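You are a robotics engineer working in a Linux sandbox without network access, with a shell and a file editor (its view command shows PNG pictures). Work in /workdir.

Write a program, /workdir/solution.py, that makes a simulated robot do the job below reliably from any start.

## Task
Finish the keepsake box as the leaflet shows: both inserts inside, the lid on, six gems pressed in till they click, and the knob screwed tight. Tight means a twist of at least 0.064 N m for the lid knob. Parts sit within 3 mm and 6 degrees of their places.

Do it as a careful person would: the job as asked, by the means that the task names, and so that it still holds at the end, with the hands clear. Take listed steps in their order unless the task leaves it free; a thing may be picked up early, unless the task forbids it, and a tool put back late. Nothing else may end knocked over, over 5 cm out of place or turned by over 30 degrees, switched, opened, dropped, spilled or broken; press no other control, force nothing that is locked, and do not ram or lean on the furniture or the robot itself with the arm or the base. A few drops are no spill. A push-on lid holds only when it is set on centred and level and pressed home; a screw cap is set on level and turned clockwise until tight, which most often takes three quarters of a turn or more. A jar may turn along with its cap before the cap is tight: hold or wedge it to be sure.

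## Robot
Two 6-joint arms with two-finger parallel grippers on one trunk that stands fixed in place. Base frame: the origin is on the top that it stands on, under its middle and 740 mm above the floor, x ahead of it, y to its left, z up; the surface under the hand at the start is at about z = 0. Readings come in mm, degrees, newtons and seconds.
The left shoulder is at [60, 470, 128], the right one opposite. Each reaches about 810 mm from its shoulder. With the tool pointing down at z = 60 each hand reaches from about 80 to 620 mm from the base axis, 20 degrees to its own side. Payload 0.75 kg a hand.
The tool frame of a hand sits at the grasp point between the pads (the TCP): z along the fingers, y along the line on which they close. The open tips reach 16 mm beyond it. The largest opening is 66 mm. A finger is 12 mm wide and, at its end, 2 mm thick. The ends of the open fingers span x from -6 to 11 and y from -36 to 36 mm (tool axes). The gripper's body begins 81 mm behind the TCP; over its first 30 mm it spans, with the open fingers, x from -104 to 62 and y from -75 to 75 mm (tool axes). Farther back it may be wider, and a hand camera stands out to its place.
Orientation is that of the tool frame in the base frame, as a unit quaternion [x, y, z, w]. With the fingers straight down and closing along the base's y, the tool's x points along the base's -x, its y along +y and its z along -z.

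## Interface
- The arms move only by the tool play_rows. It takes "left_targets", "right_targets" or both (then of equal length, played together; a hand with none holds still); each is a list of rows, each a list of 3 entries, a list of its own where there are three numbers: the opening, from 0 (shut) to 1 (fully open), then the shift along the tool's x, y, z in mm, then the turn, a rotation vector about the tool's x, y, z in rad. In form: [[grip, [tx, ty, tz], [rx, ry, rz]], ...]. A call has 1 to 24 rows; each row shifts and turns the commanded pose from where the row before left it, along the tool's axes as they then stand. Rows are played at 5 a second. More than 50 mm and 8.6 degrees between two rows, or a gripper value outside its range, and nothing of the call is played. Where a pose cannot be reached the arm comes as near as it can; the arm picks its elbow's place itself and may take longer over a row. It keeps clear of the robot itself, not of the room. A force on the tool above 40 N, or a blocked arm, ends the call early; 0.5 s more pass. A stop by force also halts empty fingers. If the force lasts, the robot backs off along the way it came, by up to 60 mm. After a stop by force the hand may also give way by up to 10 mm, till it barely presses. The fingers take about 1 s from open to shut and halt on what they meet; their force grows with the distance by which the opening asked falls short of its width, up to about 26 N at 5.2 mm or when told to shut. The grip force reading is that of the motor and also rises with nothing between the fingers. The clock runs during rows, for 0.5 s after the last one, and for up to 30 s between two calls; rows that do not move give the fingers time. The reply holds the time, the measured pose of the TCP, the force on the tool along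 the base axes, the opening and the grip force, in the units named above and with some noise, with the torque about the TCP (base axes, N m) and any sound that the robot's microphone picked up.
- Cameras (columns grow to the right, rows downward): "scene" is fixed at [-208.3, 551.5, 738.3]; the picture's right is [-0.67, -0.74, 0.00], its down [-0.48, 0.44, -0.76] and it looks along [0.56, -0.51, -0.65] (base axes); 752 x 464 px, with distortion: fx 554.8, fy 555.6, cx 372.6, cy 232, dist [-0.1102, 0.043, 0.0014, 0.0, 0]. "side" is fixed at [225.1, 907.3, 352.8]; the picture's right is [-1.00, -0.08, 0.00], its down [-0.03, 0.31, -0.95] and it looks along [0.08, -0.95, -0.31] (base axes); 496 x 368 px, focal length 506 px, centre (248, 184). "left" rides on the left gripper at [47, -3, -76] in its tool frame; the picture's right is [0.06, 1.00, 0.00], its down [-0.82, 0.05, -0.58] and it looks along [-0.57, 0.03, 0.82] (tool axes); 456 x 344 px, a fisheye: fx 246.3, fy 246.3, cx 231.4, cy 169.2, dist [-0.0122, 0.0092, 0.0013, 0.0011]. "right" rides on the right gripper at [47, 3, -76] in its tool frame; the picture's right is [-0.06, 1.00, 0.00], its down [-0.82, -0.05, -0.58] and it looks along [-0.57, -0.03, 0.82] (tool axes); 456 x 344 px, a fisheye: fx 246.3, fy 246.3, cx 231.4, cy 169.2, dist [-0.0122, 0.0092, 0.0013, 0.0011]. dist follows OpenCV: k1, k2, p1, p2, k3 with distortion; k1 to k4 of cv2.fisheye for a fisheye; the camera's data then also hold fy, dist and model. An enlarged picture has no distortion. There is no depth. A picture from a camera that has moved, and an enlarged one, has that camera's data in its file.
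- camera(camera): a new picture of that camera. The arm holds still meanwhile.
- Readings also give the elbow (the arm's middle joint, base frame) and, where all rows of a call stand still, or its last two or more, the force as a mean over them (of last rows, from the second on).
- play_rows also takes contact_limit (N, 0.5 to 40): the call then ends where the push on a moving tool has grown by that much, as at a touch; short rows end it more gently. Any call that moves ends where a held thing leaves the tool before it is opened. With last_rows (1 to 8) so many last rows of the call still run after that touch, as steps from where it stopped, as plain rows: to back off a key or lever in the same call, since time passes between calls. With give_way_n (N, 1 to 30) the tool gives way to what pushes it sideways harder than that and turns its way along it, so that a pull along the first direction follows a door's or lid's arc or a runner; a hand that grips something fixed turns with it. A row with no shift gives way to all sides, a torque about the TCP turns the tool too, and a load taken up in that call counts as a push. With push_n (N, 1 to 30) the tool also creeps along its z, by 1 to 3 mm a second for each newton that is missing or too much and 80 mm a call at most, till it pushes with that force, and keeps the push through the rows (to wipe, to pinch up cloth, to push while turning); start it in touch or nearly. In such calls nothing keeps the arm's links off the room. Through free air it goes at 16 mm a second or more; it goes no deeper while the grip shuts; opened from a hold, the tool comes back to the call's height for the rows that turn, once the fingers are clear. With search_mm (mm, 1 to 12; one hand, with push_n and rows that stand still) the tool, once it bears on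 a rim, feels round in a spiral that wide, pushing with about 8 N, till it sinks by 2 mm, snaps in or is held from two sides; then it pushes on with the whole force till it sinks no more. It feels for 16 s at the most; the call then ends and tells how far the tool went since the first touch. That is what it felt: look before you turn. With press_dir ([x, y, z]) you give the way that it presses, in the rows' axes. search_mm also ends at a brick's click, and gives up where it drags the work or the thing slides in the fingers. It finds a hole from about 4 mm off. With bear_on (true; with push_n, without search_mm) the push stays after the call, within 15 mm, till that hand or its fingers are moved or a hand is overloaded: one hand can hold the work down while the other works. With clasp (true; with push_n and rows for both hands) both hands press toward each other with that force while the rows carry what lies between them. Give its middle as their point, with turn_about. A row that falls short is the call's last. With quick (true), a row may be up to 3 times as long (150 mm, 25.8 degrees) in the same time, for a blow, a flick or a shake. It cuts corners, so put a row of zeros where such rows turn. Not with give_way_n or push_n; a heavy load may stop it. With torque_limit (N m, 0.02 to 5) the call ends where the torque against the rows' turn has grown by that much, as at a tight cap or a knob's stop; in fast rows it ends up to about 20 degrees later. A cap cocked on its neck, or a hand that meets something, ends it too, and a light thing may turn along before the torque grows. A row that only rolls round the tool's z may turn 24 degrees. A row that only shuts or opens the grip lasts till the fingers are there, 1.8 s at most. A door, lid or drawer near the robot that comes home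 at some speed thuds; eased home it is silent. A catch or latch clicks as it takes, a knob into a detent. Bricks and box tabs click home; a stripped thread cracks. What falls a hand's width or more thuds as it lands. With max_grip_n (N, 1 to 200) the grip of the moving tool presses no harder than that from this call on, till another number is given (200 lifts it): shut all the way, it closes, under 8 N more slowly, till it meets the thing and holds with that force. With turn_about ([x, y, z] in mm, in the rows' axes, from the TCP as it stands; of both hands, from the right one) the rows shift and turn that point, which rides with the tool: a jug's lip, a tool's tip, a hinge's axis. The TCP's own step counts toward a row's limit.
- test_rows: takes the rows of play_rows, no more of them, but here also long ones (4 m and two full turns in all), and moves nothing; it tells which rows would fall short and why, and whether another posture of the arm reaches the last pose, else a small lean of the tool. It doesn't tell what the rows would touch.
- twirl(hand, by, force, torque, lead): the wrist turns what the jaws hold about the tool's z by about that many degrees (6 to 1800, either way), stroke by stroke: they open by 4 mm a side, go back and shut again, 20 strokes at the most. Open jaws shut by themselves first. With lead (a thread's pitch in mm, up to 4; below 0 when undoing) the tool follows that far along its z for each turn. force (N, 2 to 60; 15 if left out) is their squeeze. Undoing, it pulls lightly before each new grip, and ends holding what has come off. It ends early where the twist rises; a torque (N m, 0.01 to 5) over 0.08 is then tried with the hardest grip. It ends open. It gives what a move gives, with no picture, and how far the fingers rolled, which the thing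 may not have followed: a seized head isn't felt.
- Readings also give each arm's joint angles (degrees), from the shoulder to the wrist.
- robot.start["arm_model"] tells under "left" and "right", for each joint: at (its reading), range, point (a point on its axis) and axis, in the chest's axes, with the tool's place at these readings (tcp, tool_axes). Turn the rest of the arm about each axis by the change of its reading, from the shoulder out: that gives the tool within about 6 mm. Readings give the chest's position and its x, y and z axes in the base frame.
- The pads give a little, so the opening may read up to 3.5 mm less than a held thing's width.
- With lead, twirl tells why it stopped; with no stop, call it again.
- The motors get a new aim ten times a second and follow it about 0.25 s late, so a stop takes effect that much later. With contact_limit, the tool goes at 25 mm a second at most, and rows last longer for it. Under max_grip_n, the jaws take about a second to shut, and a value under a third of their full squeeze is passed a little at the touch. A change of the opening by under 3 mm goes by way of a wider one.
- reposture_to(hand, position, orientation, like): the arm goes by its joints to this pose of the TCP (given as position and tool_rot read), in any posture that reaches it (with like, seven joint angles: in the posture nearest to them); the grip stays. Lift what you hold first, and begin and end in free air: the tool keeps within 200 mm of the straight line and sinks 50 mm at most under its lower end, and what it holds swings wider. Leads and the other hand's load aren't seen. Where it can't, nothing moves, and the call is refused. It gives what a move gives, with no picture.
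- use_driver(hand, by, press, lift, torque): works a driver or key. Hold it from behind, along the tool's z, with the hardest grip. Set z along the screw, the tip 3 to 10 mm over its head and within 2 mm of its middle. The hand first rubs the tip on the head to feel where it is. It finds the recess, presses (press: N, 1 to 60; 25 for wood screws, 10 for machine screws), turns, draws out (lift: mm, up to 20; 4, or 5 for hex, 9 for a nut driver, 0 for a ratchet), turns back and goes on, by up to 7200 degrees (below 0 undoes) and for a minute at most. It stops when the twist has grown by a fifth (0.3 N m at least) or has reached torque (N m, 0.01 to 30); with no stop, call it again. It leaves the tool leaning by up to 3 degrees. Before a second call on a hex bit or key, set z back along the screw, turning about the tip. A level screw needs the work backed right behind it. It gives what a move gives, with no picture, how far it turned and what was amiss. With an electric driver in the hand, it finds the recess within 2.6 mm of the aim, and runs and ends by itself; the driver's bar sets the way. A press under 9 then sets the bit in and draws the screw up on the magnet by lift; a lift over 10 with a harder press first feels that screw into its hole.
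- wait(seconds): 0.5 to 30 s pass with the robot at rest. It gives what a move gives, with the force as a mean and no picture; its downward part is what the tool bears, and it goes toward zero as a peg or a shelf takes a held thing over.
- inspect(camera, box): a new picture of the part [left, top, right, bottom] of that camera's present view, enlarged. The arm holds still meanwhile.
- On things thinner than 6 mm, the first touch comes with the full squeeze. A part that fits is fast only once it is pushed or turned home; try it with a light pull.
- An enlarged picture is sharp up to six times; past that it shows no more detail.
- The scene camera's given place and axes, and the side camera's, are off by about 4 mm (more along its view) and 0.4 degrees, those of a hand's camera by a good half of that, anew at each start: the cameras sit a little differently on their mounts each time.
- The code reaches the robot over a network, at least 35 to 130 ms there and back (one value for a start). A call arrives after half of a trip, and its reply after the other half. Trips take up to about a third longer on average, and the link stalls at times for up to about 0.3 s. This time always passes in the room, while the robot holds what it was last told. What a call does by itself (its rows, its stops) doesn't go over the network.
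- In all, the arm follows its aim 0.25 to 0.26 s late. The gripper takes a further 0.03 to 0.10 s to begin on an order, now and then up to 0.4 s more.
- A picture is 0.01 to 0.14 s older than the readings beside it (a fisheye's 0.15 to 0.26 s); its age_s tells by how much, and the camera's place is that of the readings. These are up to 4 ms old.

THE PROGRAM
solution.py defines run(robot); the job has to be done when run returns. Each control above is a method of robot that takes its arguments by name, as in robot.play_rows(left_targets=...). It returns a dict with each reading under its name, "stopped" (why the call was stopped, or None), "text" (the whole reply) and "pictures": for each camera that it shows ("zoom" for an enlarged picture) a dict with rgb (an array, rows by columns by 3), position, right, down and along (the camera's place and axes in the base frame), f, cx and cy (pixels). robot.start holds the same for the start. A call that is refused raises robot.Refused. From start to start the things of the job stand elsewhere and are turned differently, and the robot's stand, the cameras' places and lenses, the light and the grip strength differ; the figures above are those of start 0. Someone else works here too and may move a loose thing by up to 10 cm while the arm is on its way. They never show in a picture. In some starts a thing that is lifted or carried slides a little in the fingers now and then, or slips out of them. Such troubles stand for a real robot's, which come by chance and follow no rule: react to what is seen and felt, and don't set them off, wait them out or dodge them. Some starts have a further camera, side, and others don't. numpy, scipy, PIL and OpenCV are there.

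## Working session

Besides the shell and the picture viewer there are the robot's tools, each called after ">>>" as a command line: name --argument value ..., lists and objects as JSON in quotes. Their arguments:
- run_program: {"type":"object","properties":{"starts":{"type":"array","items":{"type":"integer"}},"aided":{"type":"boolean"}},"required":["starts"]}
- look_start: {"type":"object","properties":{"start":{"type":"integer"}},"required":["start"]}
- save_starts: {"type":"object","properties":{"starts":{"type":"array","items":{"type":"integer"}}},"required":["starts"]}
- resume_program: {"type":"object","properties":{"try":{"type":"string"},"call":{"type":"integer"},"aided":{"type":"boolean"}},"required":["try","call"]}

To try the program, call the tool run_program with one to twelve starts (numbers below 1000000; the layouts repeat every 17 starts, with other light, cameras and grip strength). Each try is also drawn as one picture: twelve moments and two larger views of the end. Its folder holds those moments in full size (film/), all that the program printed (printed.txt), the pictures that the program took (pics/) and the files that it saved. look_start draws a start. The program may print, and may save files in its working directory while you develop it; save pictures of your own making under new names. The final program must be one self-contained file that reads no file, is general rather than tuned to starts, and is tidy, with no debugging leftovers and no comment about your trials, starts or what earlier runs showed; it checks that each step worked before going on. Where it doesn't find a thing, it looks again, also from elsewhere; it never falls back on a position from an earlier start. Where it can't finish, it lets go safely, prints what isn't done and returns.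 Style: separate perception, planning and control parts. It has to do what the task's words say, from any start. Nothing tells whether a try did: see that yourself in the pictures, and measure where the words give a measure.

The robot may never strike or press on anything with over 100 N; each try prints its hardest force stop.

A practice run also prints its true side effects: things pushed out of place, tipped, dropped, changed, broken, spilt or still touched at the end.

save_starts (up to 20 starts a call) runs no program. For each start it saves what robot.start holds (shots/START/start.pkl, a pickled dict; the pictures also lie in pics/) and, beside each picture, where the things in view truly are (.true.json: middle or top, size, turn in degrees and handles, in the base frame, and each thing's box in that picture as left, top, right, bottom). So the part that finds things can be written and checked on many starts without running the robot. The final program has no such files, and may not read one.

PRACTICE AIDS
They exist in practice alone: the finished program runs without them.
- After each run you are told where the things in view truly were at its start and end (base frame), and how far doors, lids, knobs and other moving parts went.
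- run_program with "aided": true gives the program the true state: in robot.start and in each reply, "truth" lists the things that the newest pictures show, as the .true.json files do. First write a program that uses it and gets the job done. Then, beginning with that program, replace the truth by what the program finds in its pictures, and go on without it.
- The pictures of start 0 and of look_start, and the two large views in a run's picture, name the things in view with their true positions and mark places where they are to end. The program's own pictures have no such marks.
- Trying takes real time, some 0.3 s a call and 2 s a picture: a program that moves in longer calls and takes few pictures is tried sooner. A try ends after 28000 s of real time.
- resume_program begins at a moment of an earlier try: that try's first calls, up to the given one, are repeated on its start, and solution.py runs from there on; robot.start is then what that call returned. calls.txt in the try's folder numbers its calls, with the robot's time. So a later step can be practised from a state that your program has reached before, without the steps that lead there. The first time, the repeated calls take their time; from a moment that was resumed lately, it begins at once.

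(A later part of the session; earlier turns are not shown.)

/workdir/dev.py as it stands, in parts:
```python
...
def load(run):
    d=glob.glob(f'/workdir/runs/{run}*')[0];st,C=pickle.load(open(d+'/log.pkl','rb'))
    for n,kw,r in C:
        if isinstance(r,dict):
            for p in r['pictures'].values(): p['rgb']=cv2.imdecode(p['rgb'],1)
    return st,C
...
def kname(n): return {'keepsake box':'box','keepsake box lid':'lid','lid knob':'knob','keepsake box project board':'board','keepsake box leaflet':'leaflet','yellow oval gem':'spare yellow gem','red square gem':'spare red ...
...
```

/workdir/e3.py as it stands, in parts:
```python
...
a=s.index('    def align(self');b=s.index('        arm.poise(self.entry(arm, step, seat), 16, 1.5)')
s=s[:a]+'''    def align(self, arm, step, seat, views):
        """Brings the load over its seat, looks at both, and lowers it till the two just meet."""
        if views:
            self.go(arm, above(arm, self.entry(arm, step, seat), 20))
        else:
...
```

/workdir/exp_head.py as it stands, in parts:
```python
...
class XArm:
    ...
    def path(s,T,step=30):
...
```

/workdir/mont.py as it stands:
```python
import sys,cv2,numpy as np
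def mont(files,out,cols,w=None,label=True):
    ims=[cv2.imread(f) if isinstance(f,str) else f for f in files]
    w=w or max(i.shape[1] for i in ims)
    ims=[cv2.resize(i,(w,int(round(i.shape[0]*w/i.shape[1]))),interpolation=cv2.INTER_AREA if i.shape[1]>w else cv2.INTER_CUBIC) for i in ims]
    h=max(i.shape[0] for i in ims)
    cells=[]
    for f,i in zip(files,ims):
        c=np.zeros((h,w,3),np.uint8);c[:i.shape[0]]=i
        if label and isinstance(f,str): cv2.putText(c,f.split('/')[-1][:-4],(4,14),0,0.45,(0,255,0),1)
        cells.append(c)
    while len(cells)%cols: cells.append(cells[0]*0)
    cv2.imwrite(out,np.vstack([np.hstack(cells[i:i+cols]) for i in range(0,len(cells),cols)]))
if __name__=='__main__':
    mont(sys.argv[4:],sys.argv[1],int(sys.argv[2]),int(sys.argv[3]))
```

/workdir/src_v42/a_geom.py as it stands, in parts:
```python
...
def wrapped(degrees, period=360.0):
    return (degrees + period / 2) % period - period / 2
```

>>> run_program --starts '[417,418,419,420,421,422,423,424,425,426,427,428]'

```text
start 417: the program ran to its end; ended at 1622 s after 670 calls; force stops 0; side effects: none; picture: runs/042_start417/film.png
truly, at the start (base frame, mm): ring insert middle [289.0, 309.0, 20.0], turned 59.0 degrees; earring insert middle [447.0, -366.0, 19.0], turned 90.0 degrees; keepsake box lid middle [402.0, 254.0, 20.0], turned 87.0 degrees; oval gem middle [268.0, -379.0, 12.0], turned 15.0 degrees; oval gem middle [268.0, -149.0, 14.0], turned -122.0 degrees; square gem middle [208.0, -247.0, 14.0], turned 27.0 degrees; square gem middle [531.0, -314.0, 6.0], turned -137.0 degrees; round gem middle [447.0, -43.0, 14.0], turned 52.0 degrees; round gem middle [153.0, -212.0, 6.0], turned 106.0 degrees; lid knob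 middle [313.0, -104.0, 22.0], turned 88.0 degrees; keepsake box middle [370.0, -13.0, 28.0], turned -90.0 degrees; keepsake box project board middle [350.0, -13.0, 4.0], turned -90.0 degrees; yellow oval gem middle [320.0, -223.0, 14.0], turned -70.0 degrees; red square gem middle [265.0, -278.0, 14.0], turned -70.0 degrees; keepsake box leaflet middle [605.0, -14.0, 133.0], turned -89.0 degrees; pink t-shirt middle [326.0, 527.0, 32.0], its own corners (two of the hem, then the upper outer ends) [[240.0, 512.0, 2.0], [318.0, 531.0, 1.0], [374.0, 428.0, 1.0], [269.0, 600.0, 1.0]], the middle of its top edge [415.0, 499.0, 2.0], 20% lying open
truly, at the end (base frame, mm): ring insert middle [370.0, 39.0, 26.0], turned 89.0 degrees; earring insert middle [369.0, -64.0, 25.0], turned 90.0 degrees; keepsake box lid middle [370.0, -12.0, 54.0], turned 90.0 degrees; oval gem middle [369.0, -48.0, 64.0], turned 91.0 degrees; oval gem middle [370.0, 24.0, 64.0], turned -89.0 degrees; square gem middle [370.0, 50.0, 64.0], turned -1.0 degrees; square gem middle [369.0, -74.0, 64.0], turned 91.0 degrees; round gem middle [370.0, 75.0, 64.0], turned 68.0 degrees; round gem middle [369.0, -99.0, 64.0], turned 80.0 degrees; lid knob middle [370.0, -12.0, 71.0], turned 148.0 degrees; pink t-shirt middle [326.0, 527.0, 32.0], its own corners (two of the hem, then the upper outer ends) [[240.0, 512.0, 2.0], [318.0, 531.0, 1.0], [374.0, 428.0, 1.0], [269.0, 600.0, 1.0]], the middle of its top edge [415.0, 499.0, 2.0], 20% lying open; red square gem middle [265.0, -278.0, 14.0], turned -70.0 degrees; yellow oval gem middle [320.0, -223.0, 14.0], turned -70.0 degrees
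The keepsake box is finished.

start 418: the program ran to its end; ended at 1721 s after 710 calls; force stops 0; side effects: none; picture: runs/042_start418/film.png
truly, at the start (base frame, mm): ring insert middle [182.0, 256.0, 20.0], turned 105.0 degrees; earring insert middle [402.0, 15.0, 19.0], turned -97.0 degrees; keepsake box lid middle [302.0, 386.0, 20.0], turned 88.0 degrees; oval gem middle [316.0, -269.0, 14.0], turned -3.0 degrees; oval gem middle [160.0, -168.0, 14.0], turned 2.0 degrees; square gem middle [396.0, -130.0, 14.0], turned -47.0 degrees; square gem middle [265.0, -188.0, 14.0], turned 70.0 degrees; round gem middle [294.0, -346.0, 6.0], turned 23.0 degrees; round gem middle [171.0, 99.0, 14.0], turned -83.0 degrees; lid knob middle [446.0, -271.0, 22.0], turned 152.0 degrees; keepsake box middle [320.0, 87.0, 28.0], turned -90.0 degrees; keepsake box project board middle [300.0, 87.0, 4.0], turned -90.0 degrees; yellow oval gem middle [270.0, -123.0, 14.0], turned -70.0 degrees; red square gem middle [215.0, -178.0, 14.0], turned -70.0 degrees; keepsake box leaflet middle [559.0, 72.0, 133.0], turned -91.0 degrees; pink t-shirt middle [276.0, 627.0, 32.0], its own corners (two of the hem, then the upper outer ends) [[190.0, 612.0, 2.0], [267.0, 631.0, 1.0], [324.0, 528.0, 1.0], [219.0, 700.0, 1.0]], the middle of its top edge [365.0, 599.0, 2.0], 20% lying open
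truly, at the end (base frame, mm): ring insert middle [322.0, 144.0, 26.0], turned 92.0 degrees; earring insert middle [327.0, 41.0, 25.0], turned -88.0 degrees; keepsake box lid middle [324.0, 93.0, 54.0], turned 92.0 degrees; oval gem middle [325.0, 57.0, 64.0], turned -87.0 degrees; oval gem middle [323.0, 129.0, 64.0], turned -87.0 degrees; square gem middle [322.0, 155.0, 64.0], turned -88.0 degrees; square gem middle [326.0, 31.0, 64.0], turned 2.0 degrees; round gem middle [327.0, 6.0, 64.0], turned 82.0 degrees; round gem middle [321.0, 180.0, 64.0], turned -81.0 degrees; lid knob middle [324.0, 93.0, 71.0], turned 173.0 degrees; pink t-shirt middle [276.0, 627.0, 32.0], its own corners (two of the hem, then the upper outer ends) [[190.0, 612.0, 2.0], [267.0, 631.0, 1.0], [324.0, 528.0, 1.0], [219.0, 700.0, 1.0]], the middle of its top edge [365.0, 599.0, 2.0], 20% lying open; red square gem middle [215.0, -178.0, 14.0], turned -70.0 degrees; yellow oval gem middle [270.0, -123.0, 14.0], turned -70.0 degrees; keepsake box middle [324.0, 93.0, 28.0], turned -88.0 degrees; keepsake box project board middle [300.0, 87.0, 4.0], turned -90.0 degrees
The keepsake box is finished.

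start 419: the program ran to its end; ended at 1627 s after 668 calls; force stops 0; side effects: none; picture: runs/042_start419/film.png
truly, at the start (base frame, mm): ring insert middle [278.0, 195.0, 20.0], turned -28.0 degrees; earring insert middle [289.0, -393.0, 19.0], turned 171.0 degrees; keepsake box lid middle [475.0, 248.0, 20.0], turned 177.0 degrees; oval gem middle [526.0, -394.0, 6.0], turned 155.0 degrees; oval gem middle [411.0, -211.0, 14.0], turned -35.0 degrees; square gem middle [219.0, -218.0, 14.0], turned -106.0 degrees; square gem middle [449.0, -45.0, 14.0], turned 26.0 degrees; round gem middle [332.0, -490.0, 6.0], turned -28.0 degrees; round gem middle [455.0, -208.0, 14.0], turned -33.0 degrees; lid knob middle [172.0, -231.0, 14.0], turned -162.0 degrees; keepsake box middle [370.0, -63.0, 28.0], turned -90.0 degrees; keepsake box project board middle [350.0, -63.0, 4.0], turned -90.0 degrees; yellow oval gem middle [320.0, -273.0, 14.0], turned -70.0 degrees; red square gem middle [265.0, -328.0, 14.0], turned -70.0 degrees; keepsake box leaflet middle [608.0, -48.0, 133.0], turned -89.0 degrees; pink t-shirt middle [326.0, 476.0, 32.0], its own corners (two of the hem, then the upper outer ends) [[241.0, 462.0, 2.0], [318.0, 480.0, 1.0], [374.0, 378.0, 1.0], [269.0, 550.0, 1.0]], the middle of its top edge [416.0, 449.0, 2.0], 20% lying open
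truly, at the end (base frame, mm): ring insert middle [372.0, -15.0, 26.0], turned -90.0 degrees; earring insert middle [372.0, -118.0, 25.0], turned -90.0 degrees; keepsake box lid middle [372.0, -66.0, 54.0], turned 90.0 degrees; oval gem middle [372.0, -102.0, 64.0], turned -90.0 degrees; oval gem middle [372.0, -30.0, 64.0], turned -90.0 degrees; square gem middle [372.0, -128.0, 64.0], turned -90.0 degrees; square gem middle [373.0, -4.0, 64.0], turned 89.0 degrees; round gem middle [372.0, -153.0, 64.0], turned 51.0 degrees; round gem middle [373.0, 21.0, 64.0], turned 7.0 degrees; lid knob middle [372.0, -66.0, 71.0], turned -162.0 degrees; pink t-shirt middle [326.0, 476.0, 32.0], its own corners (two of the hem, then the upper outer ends) [[241.0, 462.0, 2.0], [318.0, 480.0, 1.0], [374.0, 378.0, 1.0], [269.0, 550.0, 1.0]], the middle of its top edge [416.0, 449.0, 2.0], 20% lying open; red square gem middle [265.0, -328.0, 14.0], turned -70.0 degrees; yellow oval gem middle [320.0, -273.0, 14.0], turned -70.0 degrees; keepsake box middle [372.0, -66.0, 28.0], turned -90.0 degrees; keepsake box project board middle [350.0, -63.0, 4.0], turned -90.0 degrees
Fitting the right square gem: the square gem isn't where it was.
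The keepsake box is finished.

start 420: the program ran to its end; ended at 1458 s after 605 calls; force stops 0; side effects: none; picture: runs/042_start420/film.png
truly, at the start (base frame, mm): ring insert middle [167.0, 309.0, 20.0], turned 57.0 degrees; earring insert middle [230.0, -280.0, 18.0], turned -10.0 degrees; keepsake box lid middle [400.0, 263.0, 20.0], turned -87.0 degrees; oval gem middle [309.0, 249.0, 14.0], turned 93.0 degrees; oval gem middle [409.0, -84.0, 14.0], turned -84.0 degrees; square gem middle [271.0, -194.0, 14.0], turned 61.0 degrees; square gem middle [184.0, -102.0, 14.0], turned 21.0 degrees; round gem middle [316.0, -54.0, 14.0], turned 162.0 degrees; round gem middle [173.0, -201.0, 14.0], turned 38.0 degrees; lid knob middle [397.0, -133.0, 22.0], turned 111.0 degrees; yellow oval gem middle [270.0, -123.0, 14.0], turned -70.0 degrees; keepsake box middle [320.0, 87.0, 28.0], turned -90.0 degrees; keepsake box leaflet middle [550.0, 87.0, 133.0], turned -90.0 degrees; keepsake box project board middle [300.0, 87.0, 4.0], turned -90.0 degrees; red square gem middle [215.0, -178.0, 14.0], turned -70.0 degrees; pink t-shirt middle [276.0, 627.0, 32.0], its own corners (two of the hem, then the upper outer ends) [[190.0, 612.0, 2.0], [267.0, 631.0, 1.0], [324.0, 528.0, 1.0], [219.0, 700.0, 1.0]], the middle of its top edge [365.0, 599.0, 2.0], 20% lying open
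truly, at the end (base frame, mm): ring insert middle [326.0, 139.0, 26.0], turned 91.0 degrees; earring insert middle [325.0, 36.0, 25.0], turned -89.0 degrees; keepsake box lid middle [326.0, 87.0, 54.0], turned -89.0 degrees; oval gem middle [325.0, 123.0, 64.0], turned 91.0 degrees; oval gem middle [326.0, 51.0, 64.0], turned 91.0 degrees; square gem middle [326.0, 25.0, 64.0], turned 0.0 degrees; square gem middle [325.0, 149.0, 64.0], turned -89.0 degrees; round gem middle [325.0, 174.0, 64.0], turned -3.0 degrees; round gem middle [326.0, 0.0, 64.0], turned 54.0 degrees; lid knob middle [326.0, 87.0, 71.0], turned 72.0 degrees; pink t-shirt middle [276.0, 627.0, 32.0], its own corners (two of the hem, then the upper outer ends) [[190.0, 612.0, 2.0], [267.0, 631.0, 1.0], [324.0, 528.0, 1.0], [219.0, 700.0, 1.0]], the middle of its top edge [365.0, 599.0, 2.0], 20% lying open; red square gem middle [215.0, -178.0, 14.0], turned -70.0 degrees; yellow oval gem middle [270.0, -123.0, 14.0], turned -70.0 degrees; keepsake box middle [325.0, 87.0, 28.0], turned -89.0 degrees; keepsake box project board middle [300.0, 87.0, 4.0], turned -90.0 degrees
The keepsake box is finished.

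start 421: the program ran to its end; ended at 1696 s after 698 calls; force stops 0; side effects: none; picture: runs/042_start421/film.png
truly, at the start (base frame, mm): ring insert middle [198.0, 15.0, 20.0], turned -151.0 degrees; earring insert middle [198.0, -284.0, 18.0], turned 103.0 degrees; keepsake box lid middle [214.0, 230.0, 20.0], turned 80.0 degrees; oval gem middle [417.0, 185.0, 14.0], turned -43.0 degrees; oval gem middle [421.0, -128.0, 14.0], turned 116.0 degrees; square gem middle [369.0, -170.0, 14.0], turned 6.0 degrees; square gem middle [128.0, -184.0, 6.0], turned -21.0 degrees; round gem middle [206.0, -57.0, 14.0], turned 34.0 degrees; round gem middle [444.0, -162.0, 14.0], turned -84.0 degrees; lid knob middle [307.0, -331.0, 14.0], turned 107.0 degrees; keepsake box middle [320.0, 87.0, 28.0], turned -90.0 degrees; yellow oval gem middle [270.0, -123.0, 14.0], turned -70.0 degrees; keepsake box project board middle [300.0, 87.0, 4.0], turned -90.0 degrees; red square gem middle [215.0, -178.0, 14.0], turned -70.0 degrees; keepsake box leaflet middle [559.0, 95.0, 133.0], turned -91.0 degrees
truly, at the end (base frame, mm): ring insert middle [321.0, 140.0, 26.0], turned -88.0 degrees; earring insert middle [323.0, 38.0, 25.0], turned -89.0 degrees; keepsake box lid middle [321.0, 89.0, 54.0], turned 91.0 degrees; oval gem middle [321.0, 125.0, 64.0], turned -86.0 degrees; oval gem middle [322.0, 53.0, 64.0], turned 91.0 degrees; square gem middle [320.0, 151.0, 64.0], turned 0.0 degrees; square gem middle [322.0, 27.0, 64.0], turned -89.0 degrees; round gem middle [320.0, 176.0, 64.0], turned -71.0 degrees; round gem middle [323.0, 2.0, 64.0], turned -86.0 degrees; lid knob middle [321.0, 89.0, 71.0], turned 94.0 degrees; pink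 t-shirt middle [276.0, 627.0, 32.0], its own corners (two of the hem, then the upper outer ends) [[190.0, 612.0, 2.0], [267.0, 631.0, 1.0], [324.0, 528.0, 1.0], [219.0, 700.0, 1.0]], the middle of its top edge [365.0, 599.0, 2.0], 20% lying open; red square gem middle [215.0, -178.0, 14.0], turned -70.0 degrees; yellow oval gem middle [270.0, -123.0, 14.0], turned -70.0 degrees; keepsake box middle [322.0, 89.0, 28.0], turned -89.0 degrees; keepsake box project board middle [300.0, 87.0, 4.0], turned -90.0 degrees
Fitting the left oval gem: the oval gem isn't where it was.
The keepsake box is finished.

start 422: the program ran to its end; ended at 1862 s after 760 calls; force stops 0; side effects: none; picture: runs/042_start422/film.png
truly, at the start (base frame, mm): ring insert middle [246.0, 221.0, 20.0], turned -60.0 degrees; earring insert middle [286.0, 49.0, 19.0], turned 73.0 degrees; keepsake box lid middle [332.0, 353.0, 20.0], turned 176.0 degrees; oval gem middle [455.0, -72.0, 14.0], turned 64.0 degrees; oval gem middle [301.0, -261.0, 14.0], turned -79.0 degrees; square gem middle [189.0, -337.0, 6.0], turned -107.0 degrees; square gem middle [458.0, -116.0, 14.0], turned -133.0 degrees; round gem middle [174.0, -22.0, 6.0], turned 103.0 degrees; round gem middle [416.0, -382.0, 6.0], turned 117.0 degrees; lid knob middle [224.0, -217.0, 22.0], turned -86.0 degrees; keepsake box middle [370.0, 37.0, 28.0], turned -90.0 degrees; keepsake box project board middle [350.0, 37.0, 4.0], turned -90.0 degrees; yellow oval gem middle [320.0, -173.0, 14.0], turned -70.0 degrees; red square gem middle [265.0, -228.0, 14.0], turned -70.0 degrees; keepsake box leaflet middle [600.0, 37.0, 133.0], turned -90.0 degrees
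truly, at the end (base frame, mm): ring insert middle [371.0, 81.0, 26.0], turned -91.0 degrees; earring insert middle [369.0, -22.0, 25.0], turned 89.0 degrees; keepsake box lid middle [370.0, 29.0, 54.0], turned 89.0 degrees; oval gem middle [371.0, 65.0, 64.0], turned 82.0 degrees; oval gem middle [369.0, -7.0, 64.0], turned 88.0 degrees; square gem middle [369.0, -33.0, 64.0], turned -91.0 degrees; square gem middle [371.0, 91.0, 64.0], turned -179.0 degrees; round gem middle [372.0, 116.0, 64.0], turned -67.0 degrees; round gem middle [368.0, -58.0, 64.0], turned 177.0 degrees; lid knob middle [370.0, 29.0, 71.0], turned -41.0 degrees; red square gem middle [265.0, -228.0, 14.0], turned -70.0 degrees; pink t-shirt middle [326.0, 576.0, 32.0], its own corners (two of the hem, then the upper outer ends) [[241.0, 562.0, 2.0], [318.0, 580.0, 1.0], [374.0, 478.0, 1.0], [269.0, 650.0, 1.0]], the middle of its top edge [416.0, 549.0, 2.0], 20% lying open; yellow oval gem middle [320.0, -173.0, 14.0], turned -70.0 degrees; keepsake box project board middle [350.0, 37.0, 4.0], turned -90.0 degrees; keepsake box middle [370.0, 29.0, 28.0], turned -91.0 degrees
Fitting the lid: the lid slipped out of the fingers.
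The keepsake box is finished.

start 423: the program ran to its end; ended at 1219 s after 538 calls; force stops 0; side effects: none; picture: runs/042_start423/film.png
truly, at the start (base frame, mm): ring insert middle [265.0, 349.0, 20.0], turned 88.0 degrees; earring insert middle [299.0, -256.0, 19.0], turned 25.0 degrees; keepsake box lid middle [386.0, 327.0, 20.0], turned -94.0 degrees; oval gem middle [180.0, -32.0, 14.0], turned 140.0 degrees; oval gem middle [158.0, -314.0, 6.0], turned 40.0 degrees; square gem middle [422.0, 58.0, 14.0], turned 83.0 degrees; square gem middle [232.0, 121.0, 14.0], turned -74.0 degrees; round gem middle [372.0, 164.0, 14.0], turned -167.0 degrees; round gem middle [223.0, -5.0, 14.0], turned -137.0 degrees; lid knob middle [423.0, 23.0, 22.0], turned -5.0 degrees; yellow oval gem middle [270.0, -123.0, 14.0], turned -70.0 degrees; keepsake box middle [320.0, 87.0, 28.0], turned -90.0 degrees; keepsake box project board middle [300.0, 87.0, 4.0], turned -90.0 degrees; red square gem middle [215.0, -178.0, 14.0], turned -70.0 degrees; keepsake box leaflet middle [561.0, 39.0, 133.0], turned -89.0 degrees
truly, at the end (base frame, mm): ring insert middle [317.0, 140.0, 26.0], turned 90.0 degrees; earring insert middle [317.0, 36.0, 25.0], turned 90.0 degrees; keepsake box lid middle [316.0, 89.0, 54.0], turned -90.0 degrees; oval gem middle [316.0, 125.0, 64.0], turned -89.0 degrees; oval gem middle [316.0, 53.0, 64.0], turned 88.0 degrees; square gem middle [316.0, 27.0, 64.0], turned 90.0 degrees; square gem middle [316.0, 151.0, 64.0], turned -91.0 degrees; round gem middle [316.0, 176.0, 64.0], turned 120.0 degrees; round gem middle [316.0, 2.0, 64.0], turned -132.0 degrees; lid knob middle [316.0, 89.0, 71.0],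 turned -6.0 degrees; pink t-shirt middle [276.0, 627.0, 32.0], its own corners (two of the hem, then the upper outer ends) [[190.0, 612.0, 2.0], [267.0, 631.0, 1.0], [324.0, 528.0, 1.0], [219.0, 700.0, 1.0]], the middle of its top edge [365.0, 599.0, 2.0], 20% lying open; red square gem middle [215.0, -178.0, 14.0], turned -70.0 degrees; yellow oval gem middle [270.0, -123.0, 14.0], turned -70.0 degrees; keepsake box middle [316.0, 88.0, 28.0], turned -90.0 degrees; keepsake box project board middle [300.0, 87.0, 4.0], turned -90.0 degrees
The keepsake box is finished.

start 424: the program ran to its end; ended at 1666 s after 679 calls; force stops 0; side effects: none; picture: runs/042_start424/film.png
truly, at the start (base frame, mm): ring insert middle [167.0, 255.0, 20.0], turned -97.0 degrees; earring insert middle [356.0, -94.0, 19.0], turned -173.0 degrees; keepsake box lid middle [233.0, 397.0, 20.0], turned -153.0 degrees; oval gem middle [265.0, 97.0, 14.0], turned 17.0 degrees; oval gem middle [457.0, -202.0, 11.0], turned -123.0 degrees; square gem middle [428.0, 1.0, 14.0], turned 113.0 degrees; square gem middle [162.0, -16.0, 14.0], turned -39.0 degrees; round gem middle [392.0, -335.0, 6.0], turned -48.0 degrees; round gem middle [367.0, -291.0, 6.0], turned 180.0 degrees; lid knob middle [488.0, -154.0, 14.0], turned 173.0 degrees; yellow oval gem middle [270.0, -123.0, 14.0], turned -70.0 degrees; keepsake box middle [320.0, 87.0, 28.0], turned -90.0 degrees; red square gem middle [215.0, -178.0, 14.0], turned -70.0 degrees; keepsake box project board middle [300.0, 87.0, 4.0], turned -90.0 degrees; keepsake box leaflet middle [553.0, 109.0, 133.0], turned -90.0 degrees
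truly, at the end (base frame, mm): ring insert middle [322.0, 137.0, 26.0], turned -91.0 degrees; earring insert middle [320.0, 34.0, 25.0], turned -91.0 degrees; keepsake box lid middle [321.0, 85.0, 54.0], turned 89.0 degrees; oval gem middle [322.0, 121.0, 64.0], turned 89.0 degrees; oval gem middle [320.0, 49.0, 64.0], turned 90.0 degrees; square gem middle [322.0, 147.0, 64.0], turned 89.0 degrees; square gem middle [319.0, 23.0, 64.0], turned -92.0 degrees; round gem middle [319.0, -2.0, 64.0], turned 5.0 degrees; round gem middle [323.0, 172.0, 64.0], turned 85.0 degrees; lid knob middle [321.0, 85.0, 71.0], turned 172.0 degrees; pink t-shirt middle [276.0, 626.0, 32.0], its own corners (two of the hem, then the upper outer ends) [[191.0, 612.0, 2.0], [268.0, 630.0, 1.0], [324.0, 528.0, 1.0], [219.0, 700.0, 1.0]], the middle of its top edge [366.0, 599.0, 2.0], 20% lying open; red square gem middle [215.0, -178.0, 14.0], turned -70.0 degrees; yellow oval gem middle [270.0, -123.0, 14.0], turned -70.0 degrees; keepsake box middle [321.0, 85.0, 28.0], turned -91.0 degrees; keepsake box project board middle [300.0, 87.0, 4.0], turned -90.0 degrees
The keepsake box is finished.

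start 425: the program ran to its end; ended at 1491 s after 619 calls; force stops 0; side effects: none; picture: runs/042_start425/film.png
truly, at the start (base frame, mm): ring insert middle [264.0, 269.0, 20.0], turned -128.0 degrees; earring insert middle [213.0, -136.0, 19.0], turned 92.0 degrees; keepsake box lid middle [393.0, 331.0, 20.0], turned 109.0 degrees; oval gem middle [527.0, -204.0, 6.0], turned -135.0 degrees; oval gem middle [295.0, -22.0, 14.0], turned 38.0 degrees; square gem middle [210.0, -290.0, 14.0], turned -93.0 degrees; square gem middle [474.0, -224.0, 14.0], turned -24.0 degrees; round gem middle [229.0, 3.0, 14.0], turned -153.0 degrees; round gem middle [330.0, -104.0, 14.0], turned -132.0 degrees; lid knob middle [334.0, -393.0, 14.0], turned -29.0 degrees; yellow oval gem middle [320.0, -173.0, 14.0], turned -70.0 degrees; keepsake box middle [370.0, 37.0, 28.0], turned -90.0 degrees; keepsake box project board middle [350.0, 37.0, 4.0], turned -90.0 degrees; red square gem middle [265.0, -228.0, 14.0], turned -70.0 degrees; keepsake box leaflet middle [600.0, 37.0, 133.0], turned -90.0 degrees
truly, at the end (base frame, mm): ring insert middle [373.0, 91.0, 26.0], turned -91.0 degrees; keepsake box lid middle [371.0, 39.0, 54.0], turned 89.0 degrees; oval gem middle [371.0, 3.0, 64.0], turned 90.0 degrees; oval gem middle [372.0, 75.0, 64.0], turned 90.0 degrees; square gem middle [370.0, -23.0, 64.0], turned -91.0 degrees; square gem middle [372.0, 101.0, 64.0], turned -91.0 degrees; round gem middle [373.0, 126.0, 64.0], turned -151.0 degrees; round gem middle [370.0, -48.0, 64.0], turned -105.0 degrees; lid knob middle [371.0, 39.0, 71.0], turned -35.0 degrees; red square gem middle [265.0, -228.0, 14.0], turned -70.0 degrees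; pink t-shirt middle [326.0, 576.0, 32.0], its own corners (two of the hem, then the upper outer ends) [[241.0, 562.0, 2.0], [318.0, 580.0, 1.0], [374.0, 478.0, 1.0], [269.0, 650.0, 1.0]], the middle of its top edge [416.0, 549.0, 2.0], 20% lying open; yellow oval gem middle [320.0, -173.0, 14.0], turned -70.0 degrees; keepsake box middle [371.0, 39.0, 28.0], turned -91.0 degrees; keepsake box project board middle [350.0, 37.0, 4.0], turned -90.0 degrees
The keepsake box is finished.

start 426: the program ran to its end; ended at 1703 s after 712 calls; force stops 0; side effects: none; picture: runs/042_start426/film.png
truly, at the start (base frame, mm): ring insert middle [278.0, 351.0, 20.0], turned 105.0 degrees; earring insert middle [167.0, -109.0, 16.0], turned 33.0 degrees; keepsake box lid middle [499.0, 360.0, 20.0], turned -1.0 degrees; oval gem middle [435.0, 14.0, 14.0], turned -30.0 degrees; oval gem middle [465.0, -88.0, 14.0], turned -12.0 degrees; square gem middle [294.0, -3.0, 14.0], turned 54.0 degrees; square gem middle [348.0, -74.0, 14.0], turned 145.0 degrees; round gem middle [239.0, 81.0, 14.0], turned 105.0 degrees; round gem middle [484.0, -263.0, 14.0], turned 2.0 degrees; lid knob middle [227.0, -10.0, 22.0], turned -21.0 degrees; yellow oval gem middle [320.0, -123.0, 14.0], turned -70.0 degrees; red square gem middle [265.0, -178.0, 14.0], turned -70.0 degrees; keepsake box middle [370.0, 87.0, 28.0], turned -90.0 degrees; keepsake box project board middle [350.0, 87.0, 4.0], turned -90.0 degrees; keepsake box leaflet middle [600.0, 87.0, 133.0], turned -90.0 degrees; pink t-shirt middle [326.0, 627.0, 32.0], its own corners (two of the hem, then the upper outer ends) [[240.0, 612.0, 2.0], [317.0, 631.0, 1.0], [374.0, 528.0, 1.0],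 [269.0, 700.0, 1.0]], the middle of its top edge [415.0, 599.0, 2.0], 20% lying open
truly, at the end (base frame, mm): ring insert middle [376.0, 143.0, 26.0], turned 90.0 degrees; earring insert middle [374.0, 39.0, 25.0], turned -90.0 degrees; keepsake box lid middle [375.0, 91.0, 54.0], turned -91.0 degrees; oval gem middle [375.0, 127.0, 64.0], turned 87.0 degrees; oval gem middle [374.0, 55.0, 64.0], turned 90.0 degrees; square gem middle [375.0, 153.0, 64.0], turned -1.0 degrees; square gem middle [374.0, 29.0, 64.0], turned 89.0 degrees; round gem middle [376.0, 178.0, 64.0], turned 104.0 degrees; round gem middle [374.0, 4.0, 64.0], turned 139.0 degrees; lid knob middle [375.0, 91.0, 71.0], turned -3.0 degrees; red square gem middle [265.0, -178.0, 14.0], turned -70.0 degrees; pink t-shirt middle [326.0, 627.0, 32.0], its own corners (two of the hem, then the upper outer ends) [[240.0, 612.0, 2.0], [317.0, 631.0, 1.0], [374.0, 528.0, 1.0], [269.0, 700.0, 1.0]], the middle of its top edge [415.0, 599.0, 2.0], 20% lying open; yellow oval gem middle [320.0, -123.0, 14.0], turned -70.0 degrees; keepsake box middle [374.0, 91.0, 28.0], turned -90.0 degrees; keepsake box project board middle [350.0, 87.0, 4.0], turned -90.0 degrees
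Fitting the right oval gem: the gem doesn't click.
The keepsake box is finished.

start 427: the program ran to its end; ended at 1438 s after 594 calls; force stops 0; side effects: none; picture: runs/042_start427/film.png
truly, at the start (base frame, mm): ring insert middle [224.0, 361.0, 20.0], turned 116.0 degrees; earring insert middle [186.0, -42.0, 19.0], turned 149.0 degrees; keepsake box lid middle [356.0, 384.0, 20.0], turned -74.0 degrees; oval gem middle [207.0, 269.0, 14.0], turned -180.0 degrees; oval gem middle [281.0, -292.0, 6.0], turned -41.0 degrees; square gem middle [96.0, -134.0, 6.0], turned 106.0 degrees; square gem middle [431.0, -258.0, 14.0], turned 49.0 degrees; round gem middle [421.0, 181.0, 14.0], turned 112.0 degrees; round gem middle [460.0, -185.0, 6.0], turned -171.0 degrees; lid knob middle [110.0, 87.0, 14.0], turned 93.0 degrees; keepsake box middle [320.0, 87.0, 28.0], turned -90.0 degrees; yellow oval gem middle [270.0, -123.0, 14.0], turned -70.0 degrees; keepsake box project board middle [300.0, 87.0, 4.0], turned -90.0 degrees; red square gem middle [215.0, -178.0, 14.0], turned -70.0 degrees; keepsake box leaflet middle [555.0, 90.0, 133.0], turned -91.0 degrees
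truly, at the end (base frame, mm): ring insert middle [321.0, 139.0, 26.0], turned 89.0 degrees; earring insert middle [320.0, 37.0, 25.0], turned -90.0 degrees; keepsake box lid middle [320.0, 87.0, 54.0], turned -91.0 degrees; oval gem middle [320.0, 123.0, 64.0], turned -91.0 degrees; oval gem middle [319.0, 51.0, 64.0], turned 89.0 degrees; square gem middle [321.0, 149.0, 64.0], turned -1.0 degrees; square gem middle [319.0, 25.0, 64.0], turned 0.0 degrees; round gem middle [321.0, 174.0, 64.0], turned 94.0 degrees; round gem middle [319.0, 0.0, 64.0], turned -95.0 degrees; lid knob middle [320.0, 87.0, 71.0], turned 108.0 degrees; pink t-shirt middle [276.0, 627.0, 32.0], its own corners (two of the hem, then the upper outer ends) [[190.0, 612.0, 2.0], [267.0, 631.0, 1.0], [324.0, 528.0, 1.0], [219.0, 700.0, 1.0]], the middle of its top edge [365.0, 599.0, 2.0], 20% lying open; red square gem middle [215.0, -178.0, 14.0], turned -70.0 degrees; yellow oval gem middle [270.0, -123.0, 14.0], turned -70.0 degrees; keepsake box middle [320.0, 87.0, 28.0], turned -91.0 degrees; keepsake box project board middle [300.0, 87.0, 4.0], turned -90.0 degrees
The keepsake box is finished.

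start 428: the program ran to its end; ended at 1438 s after 590 calls; force stops 0; side effects: none; picture: runs/042_start428/film.png
truly, at the start (base frame, mm): ring insert middle [218.0, 71.0, 20.0], turned 63.0 degrees; earring insert middle [264.0, -305.0, 19.0], turned 12.0 degrees; keepsake box lid middle [261.0, 245.0, 20.0], turned -23.0 degrees; oval gem middle [240.0, -166.0, 14.0], turned -29.0 degrees; oval gem middle [221.0, -71.0, 14.0], turned 149.0 degrees; square gem middle [145.0, 21.0, 6.0], turned 132.0 degrees; square gem middle [442.0, -145.0, 14.0], turned -155.0 degrees; round gem middle [115.0, -157.0, 6.0], turned -147.0 degrees; round gem middle [490.0, -276.0, 14.0], turned -92.0 degrees; lid knob middle [342.0, -220.0, 22.0], turned 117.0 degrees; keepsake box middle [370.0, 37.0, 28.0], turned -90.0 degrees; yellow oval gem middle [320.0, -173.0, 14.0], turned -70.0 degrees; keepsake box project board middle [350.0, 37.0, 4.0], turned -90.0 degrees; red square gem middle [265.0, -228.0, 14.0], turned -70.0 degrees; keepsake box leaflet middle [609.0, 1.0, 133.0], turned -90.0 degrees
truly, at the end (base frame, mm): ring insert middle [367.0, 87.0, 26.0], turned 89.0 degrees; earring insert middle [367.0, -17.0, 25.0], turned 89.0 degrees; keepsake box lid middle [367.0, 34.0, 54.0], turned -91.0 degrees; oval gem middle [367.0, -2.0, 64.0], turned 89.0 degrees; oval gem middle [368.0, 70.0, 64.0], turned 91.0 degrees; square gem middle [368.0, 96.0, 64.0], turned 90.0 degrees; square gem middle [366.0, -28.0, 64.0], turned -90.0 degrees; round gem middle [368.0, 121.0, 64.0], turned 136.0 degrees; round gem middle [366.0, -53.0, 64.0], turned -20.0 degrees; lid knob middle [367.0, 34.0, 71.0], turned 164.0 degrees; pink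 t-shirt middle [326.0, 576.0, 32.0], its own corners (two of the hem, then the upper outer ends) [[241.0, 562.0, 2.0], [318.0, 580.0, 1.0], [374.0, 478.0, 1.0], [269.0, 650.0, 1.0]], the middle of its top edge [416.0, 549.0, 2.0], 20% lying open; red square gem middle [265.0, -228.0, 14.0], turned -70.0 degrees; yellow oval gem middle [320.0, -173.0, 14.0], turned -70.0 degrees; keepsake box middle [367.0, 35.0, 28.0], turned -91.0 degrees; keepsake box project board middle [350.0, 37.0, 4.0], turned -90.0 degrees
The keepsake box is finished.
```

```bash
cd /workdir; ls runs/042_start422/film | tail -4; cat > ends.py <<'E'
import sys,glob,cv2
from mont import mont
ims=[]
for d in sorted(sum((glob.glob(f'/workdir/runs/{p}*') for p in sys.argv[1:]),[])):
    im=cv2.imread(sorted(glob.glob(d+'/film/11_*.png'))[0]);cv2.putText(im,d[-3:],(6,36),0,1.2,(0,255,0),3);ims.append(im)
mont(ims,'/workdir/v/a.png',4,400)
E
rm -f v/a.png; python3 ends.py 042
```

```text
08_1081s.png
09_1333s.png
10_1560s.png
11_1862s.png
```

View /workdir/v/a.png

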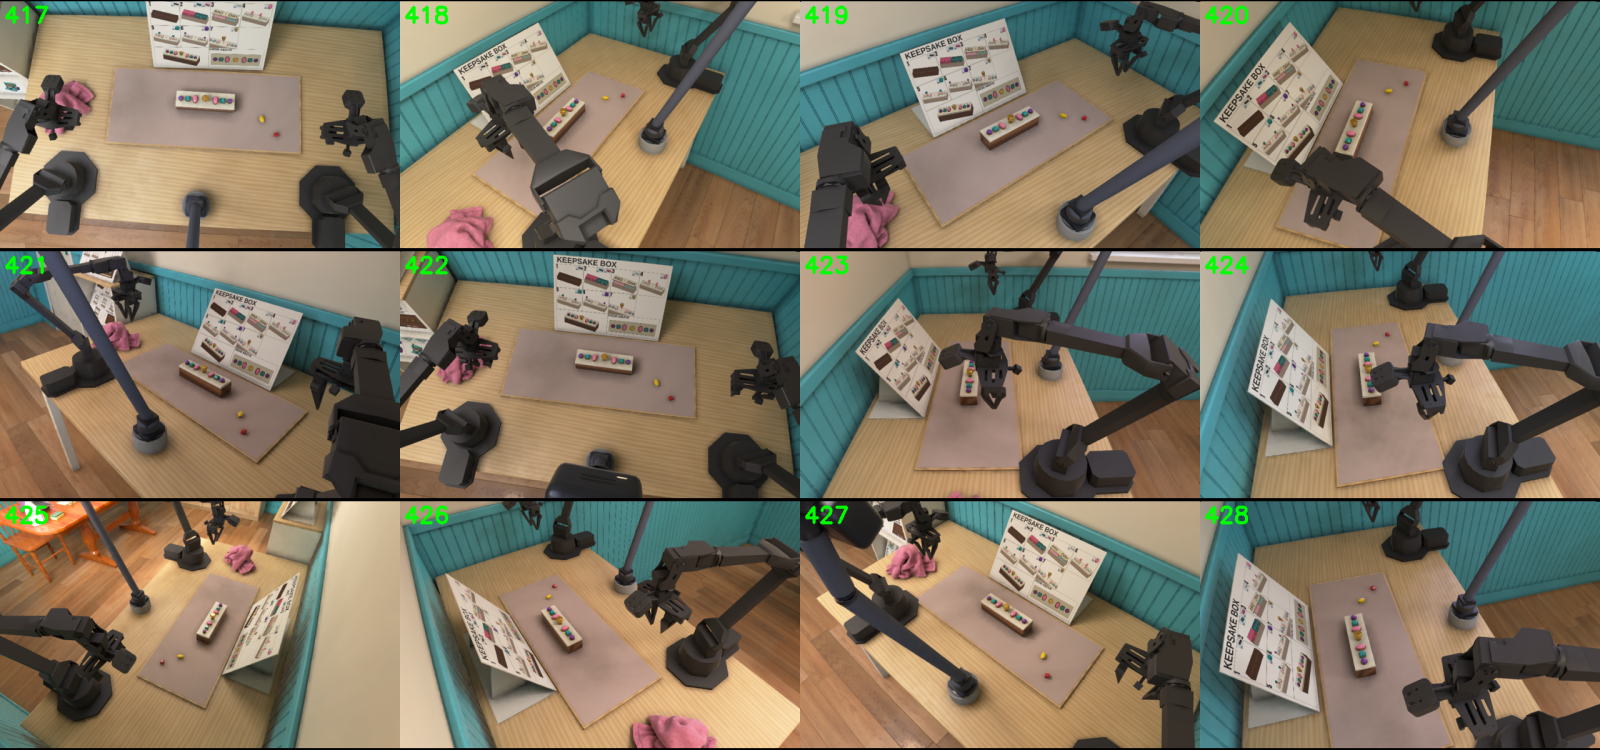

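```bash
cd /workdir && export OMP_NUM_THREADS=1 && ls runs/042_start422 runs/042_start422/pics | head -20; sed -n 95,205p src/e_parts.py; cat > t120.py <<'E'
from dev import *
E=[]
for d in sorted(glob.glob('runs/0[23]*')):
    if not os.path.exists(d+'/log.pkl') or int(d[5:8])<21: continue
    st,C=pickle.load(open(d+'/log.pkl','rb'));last={}
    for n,kw,r in C:
        if isinstance(r,dict) and r.get('truth'):
            T=r['truth'];lid=[t for t in T if kname(t['name'])=='lid']
            if not lid or lid[0]['centre'][2]<50: continue
            for t in T:
                if t['name'] in('oval gem','square gem') and 62.5<t['centre'][2]<64.5:
                    last[t['name'],t['centre'][1]>lid[0]['centre'][1]]=(round(wrapped(t['yaw']-lid[0]['yaw'],180 if 'oval' in t['name'] else 90)),t['tilt'])
    print(d[5:],[v for k,v in sorted(last.items())]);E+=[v[0] for k,v in last.items() if 'oval' in k[0]]
print(len(E),np.unique(np.abs(E),return_counts=True))
E
python3 t120.py
```

```text
runs/042_start422:
calls.txt
film
film.png
pics
printed.txt
solution.py

runs/042_start422/pics:
000_left.json
000_left.png
000_right.json
000_right.png
000_scene.json
000_scene.png
000_side.json
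000_side.png
006_left.json
006_left.png
009_left.json
            seen = np.ones(len(rim), bool)
            for other, level in self.bore:
                if level != z:
                    seen &= inside(other, (eye + (rim - eye) * (level - eye[2]) / (z - eye[2]))[:, :2])
            points.append(rim[seen])
            directions.append(along[seen])
        return super().contours(eye, spacing) + [(np.vstack(points), np.vstack(directions), -np.array(GOLD))]


class Group:
    """Shapes that belong together; each may hide the outline of the others."""

    grooved = False

    def __init__(self, base, fittings, spacing):
        self.base, self.fittings, self.spacing = base, fittings, spacing
        self.solids = [solid for shape in [base] + fittings for solid in shape.solids]
        self.vertices = np.vstack([solid.vertices for solid in self.solids])
        self.tops = [top for shape in [base] + fittings for top in shape.tops]

    def contours(self, eye, spacing):
        result = []
        for shape in [self.base] + self.fittings:
            for points, directions, colour in shape.contours(eye, max(spacing, shape.spacing)):
                free = np.ones(len(points), bool)
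                for other in self.fittings:
                    if other is not shape:
                        free &= ~other.solids[0].crossed(eye, points, grow=0.5, beyond=True)
                result.append((points[free], directions[free], colour))
        return result


def dome(x, y):
    """A gem with an upright elliptic wall and a rounded crown."""
    crown = [(ellipse(x * np.cos(t), y * np.cos(t)), 8.8 + 4.1 * np.sin(t)) for t in np.radians([0, 20, 40, 60, 80])]
    return stack((ellipse(x - 0.5, y - 0.5), 0), (ellipse(x, y), 0.5), *crown)


class SquareGem(Shape):
    """Seen along its axis, its walls mirror what is round them, and the end that faces the eye stands out."""

    def __init__(self, colour):
        foot, shoulder, table = (octagon(7.8, 1.9), 0), (octagon(7.8, 1.9), 8.8), (octagon(4.9, 1.4), 13)
        super().__init__([stack(foot, shoulder, table)], colour)
        self.ends = stack(foot, (foot[0], 0.1)), stack(shoulder, table)

    def contours(self, eye, spacing):
        end = [(*self.ends[int(eye[2] > 0)].outline(eye, spacing), self.colour)]
        return super().contours(eye, spacing) + end * int(abs(unit(eye)[2]) > 0.75)


def lid_shape():
    top, foot, bevel = LID_TOP, LID_PLUG, 0.5
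    full, small = rectangle((-105, 105), (-29, 29)), rectangle((bevel - 105, 105 - bevel), (bevel - 29, 29 - bevel))
    slab = Shape([stack((small, foot), (full, foot + bevel), (full, top - bevel), (small, top))], CREAM, 2.5)
    bores = {"oval": lambda d: ellipse(8.55 + d, 14.1 + d), "square": lambda d: octagon(8.37 + d, 2.35 + 0.586 * d),
             "round": lambda d: ellipse(8 + d, 8 + d)}
    return Group(slab, [Bezel(bore, np.array([end * BEZEL_AT[cut], 0]), top, BEZEL_HEIGHT, 1.8, 1.2)
                        for cut, bore in bores.items() for end in (-1, 1)], 1.0)


class RingInsert(Shape):
    """A pad of rolls. The grooves between them look like its ends, but its colour goes on beyond them."""

    grooved = True

    def __init__(self):
        levels = [(0, 0, 0), (0, 0, 10), (0.85, 1, 20), (4.4, 4.4, 24)]
        super().__init__([stack(*[(rectangle((x - 48, 48 - x), (y - 23, 23 - y)), z) for x, y, z in levels])], PINK, 1.5)


def knob_shape():
    def lathed(*profile):
        return stack(*[(ellipse(r, r), z) for r, z in profile])
    return Shape([lathed((7.7, 0), (6.2, 11.6)), lathed((6.8, 11.6), (11.6, 18), (11.6, 25), (8.8, 29))], GOLD)


def finger(*levels):
    """The finger on the +y side of a shut hand, from its half widths, and y, at heights above its tip."""
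    return Solid(apply(TIPS, [(x * side, y, -back) for side in (-1, 1) for x, y, back in levels]))


class Fingertips(Shape):
    """The ends of both fingers at an opening, in the tool frame."""

    def __init__(self, width):
        end = finger((5.2, 0, 0), (5.2, 1.3, 0), (15.2, 3, 30), (12.8, 11.4, 30)).vertices + [0, width / 2, 0]
        super().__init__([Solid(end * [1, side, 1]) for side in (-1, 1)], DARK)

    def contours(self, eye, spacing):
        return [(points[points[:, 2] > -5], along[points[:, 2] > -5], colour)
                for points, along, colour in super().contours(eye, spacing)]


TIPS = shift(3, 0, 16)
FINGER = finger((5.2, 0, 0), (5.2, 1.6, 0), (15.2, 1.5, 30), (13.2, 11.4, 30), (29, 4, 72), (25, 27, 72))
LID_PLUG, LID_TOP, BEZEL_HEIGHT = 6.0, 14.7, 3.75
BEZEL_AT = {"oval": 36.2, "square": 62.3, "round": 87.4}
BOARD = Shape([block((-355, 355), (-145, 145), (-0.1, 0))], MAUVE, 6.0)
BOARD_TOP, BOARD_HALF = 8.0, np.array([360.0, 150.0])
BOARD_SLAB = block((-360, 360), (-150, 150), (-BOARD_TOP, 0))
BOX = Tray((210, 58, 40), 5.0, BROWN, [((-2, 2), 30)])
LID = lid_shape()
RING_INSERT = RingInsert()
EARRING_INSERT = Tray((96, 46, 22), 2.8, TEAL, [((-17, -15), 20), ((15, 17), 20)])
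OVAL = Shape([dome(13.5, 8)], PINK)
SQUARE = SquareGem(TEAL)
ROUND = Shape([dome(7.3, 7.3)], PURPLE)
KNOB = knob_shape()
LEAFLET = Shape([stack((rectangle((-210, 210), (0, 195)), 0), (rectangle((-210, 210), (139, 145)), 265))], CREAM)

021_start104 [(-1, 0), (0, 0), (-1, 0), (-1, 0)]
021_start105 [(-1, 0), (-3, 0), (-1, 0), (-1, 0)]
021_start106 [(2, 0), (0, 0), (0, 0), (0, 0)]
021_start108 [(-1, 0), (-1, 0), (0, 0), (0, 0)]
021_start109 [(1, 0), (1, 0), (-1, 0), (0, 0)]
021_start110 [(-1, 0), (0, 0), (-1, 0), (-1, 0)]
021_start111 [(1, 0), (2, 0), (1, 0), (0, 0)]
021_start112 [(2, 0), (1, 0), (1, 0), (0, 0)]
021_start117 [(2, 0), (0, 0), (-1, 0), (0, 0)]
021_start118 [(1, 0), (-1, 0), (1, 0), (1, 0)]
022_start119 []
022_start120 []
022_start121 []
022_start122 []
022_start124 []
022_start126 []
022_start129 [(-1, 0), (0, 0), (0, 0)]
022_start131 [(0, 0), (0, 0), (1, 0), (0, 0)]
023_start119 []
023_start120 []
023_start121 [(0, 0), (1, 0), (1, 0), (1, 0)]
023_start122 []
023_start124 []
023_start126 []
023_start129 []
023_start131 [(0, 0), (-1, 0), (-1, 0), (-3, 0)]
024_start136 [(-1, 0), (0, 0), (1, 0), (0, 0)]
024_start137 [(-2, 0), (-1, 0), (-1, 0), (0, 0)]
024_start138 [(-3, 0), (-1, 0), (0, 0), (0, 0)]
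024_start139 [(-2, 0), (0, 0), (1, 0), (0, 0)]
024_start141 [(1, 0), (1, 0), (1, 0), (0, 0)]
024_start142 [(1, 0), (0, 0), (1, 0), (0, 0)]
024_start143 [(0, 0), (0, 0), (2, 0), (1, 0)]
024_start144 [(2, 0), (1, 0), (0, 0), (-1, 0)]
024_start145 [(-1, 0), (-1, 0), (0, 0), (0, 0)]
024_start147 [(0, 0), (1, 0), (-1, 0), (0, 0)]
025_start140 []
025_start146 [(-1, 0), (0, 0), (0, 0), (0, 0)]
025_start148 [(0, 0), (1, 0), (1, 0), (-1, 0)]
025_start149 [(-1, 0), (-1, 0), (0, 0), (0, 0)]
025_start150 [(3, 0), (0, 0), (0, 0), (1, 0)]
025_start151 [(0, 0), (-2, 0), (0, 0), (-3, 0)]
025_start152 [(1, 0), (3, 0), (1, 0), (1, 0)]
025_start153 [(0, 0), (1, 0), (0, 0), (0, 0)]
025_start164 [(0, 0), (1, 0), (1, 0), (0, 0)]
025_start167 [(0, 0), (1, 0), (-1, 0), (0, 0)]
026_start170 [(-1, 0), (-2, 0), (0, 0), (0, 0)]
026_start171 []
026_start174 [(0, 0), (-2, 0), (0, 0), (0, 0)]
026_start176 [(1, 0), (0, 0), (0, 0), (0, 0)]
026_start178 [(0, 0), (-3, 0), (0, 0), (-1, 0)]
026_start179 [(0, 0), (2, 0), (1, 0), (1, 0)]
026_start181 [(0, 0), (-1, 0), (-1, 0), (0, 0)]
026_start183 [(0, 0), (0, 0), (0, 0), (0, 0)]
026_start184 [(-1, 0), (0, 0), (0, 0), (0, 0)]
026_start186 [(-2, 0), (0, 0), (0, 0), (0, 0)]
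027_start171 []
028_start188 [(1, 0), (-2, 0), (0, 0), (3, 0)]
028_start189 [(-2, 0), (0, 0), (-1, 0), (0, 0)]
028_start190 [(2, 0), (2, 0), (2, 0), (-2, 0)]
028_start192 [(-1, 0), (-1, 0), (0, 0), (0, 0)]
028_start193 [(1, 0), (-1, 0), (0, 0), (-1, 0)]
028_start194 [(2, 0), (3, 0), (0, 0), (0, 0)]
028_start197 [(0, 0), (0, 0), (0, 0), (0, 0)]
028_start199 [(2, 0), (0, 0), (0, 0), (0, 0)]
028_start200 [(-1, 0), (1, 0), (0, 0), (0, 0)]
028_start202 [(-1, 0), (1, 0), (1, 0), (1, 0)]
028_start203 [(0, 0), (1, 0), (-1, 0), (-1, 0)]
028_start205 [(1, 0), (0, 0), (0, 0), (0, 0)]
030_start238 [(-1, 0), (0, 0), (0, 0), (1, 0)]
030_start242 []
030_start243 []
035_start238 [(-1, 0), (2, 0), (0, 0), (0, 0)]
035_start242 [(1, 0), (1, 0), (1, 0), (0, 0)]
035_start303 [(-1, 0), (-1, 0), (0, 0), (0, 0)]
035_start307 [(-1, 0), (-1, 0), (0, 0), (0, 0)]
035_start322 [(0, 0), (0, 0), (0, 0), (0, 0)]
035_start330 [(4, 0), (0, 0), (0, 0), (1, 0)]
035_start339 [(-1, 0), (0, 0), (-1, 0), (-1, 0)]
035_start344 [(2, 0), (2, 0), (-1, 0), (-3, 0)]
035_start356 [(0, 0), (-1, 0), (0, 0), (0, 0)]
035_start360 [(2, 0), (1, 0), (0, 0), (0, 0)]
035_start366 [(-2, 0), (0, 0), (0, 0), (0, 0)]
035_start371 [(1, 0), (2, 0), (0, 0), (0, 0)]
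038_start413 [(-1, 0), (0, 0), (0, 0), (0, 0)]
038_start416 [(2, 0), (1, 0), (0, 0), (0, 0)]
039_start413 []
137 (array([0, 1, 2, 3, 4]), array([44, 61, 25,  6,  1]))
```

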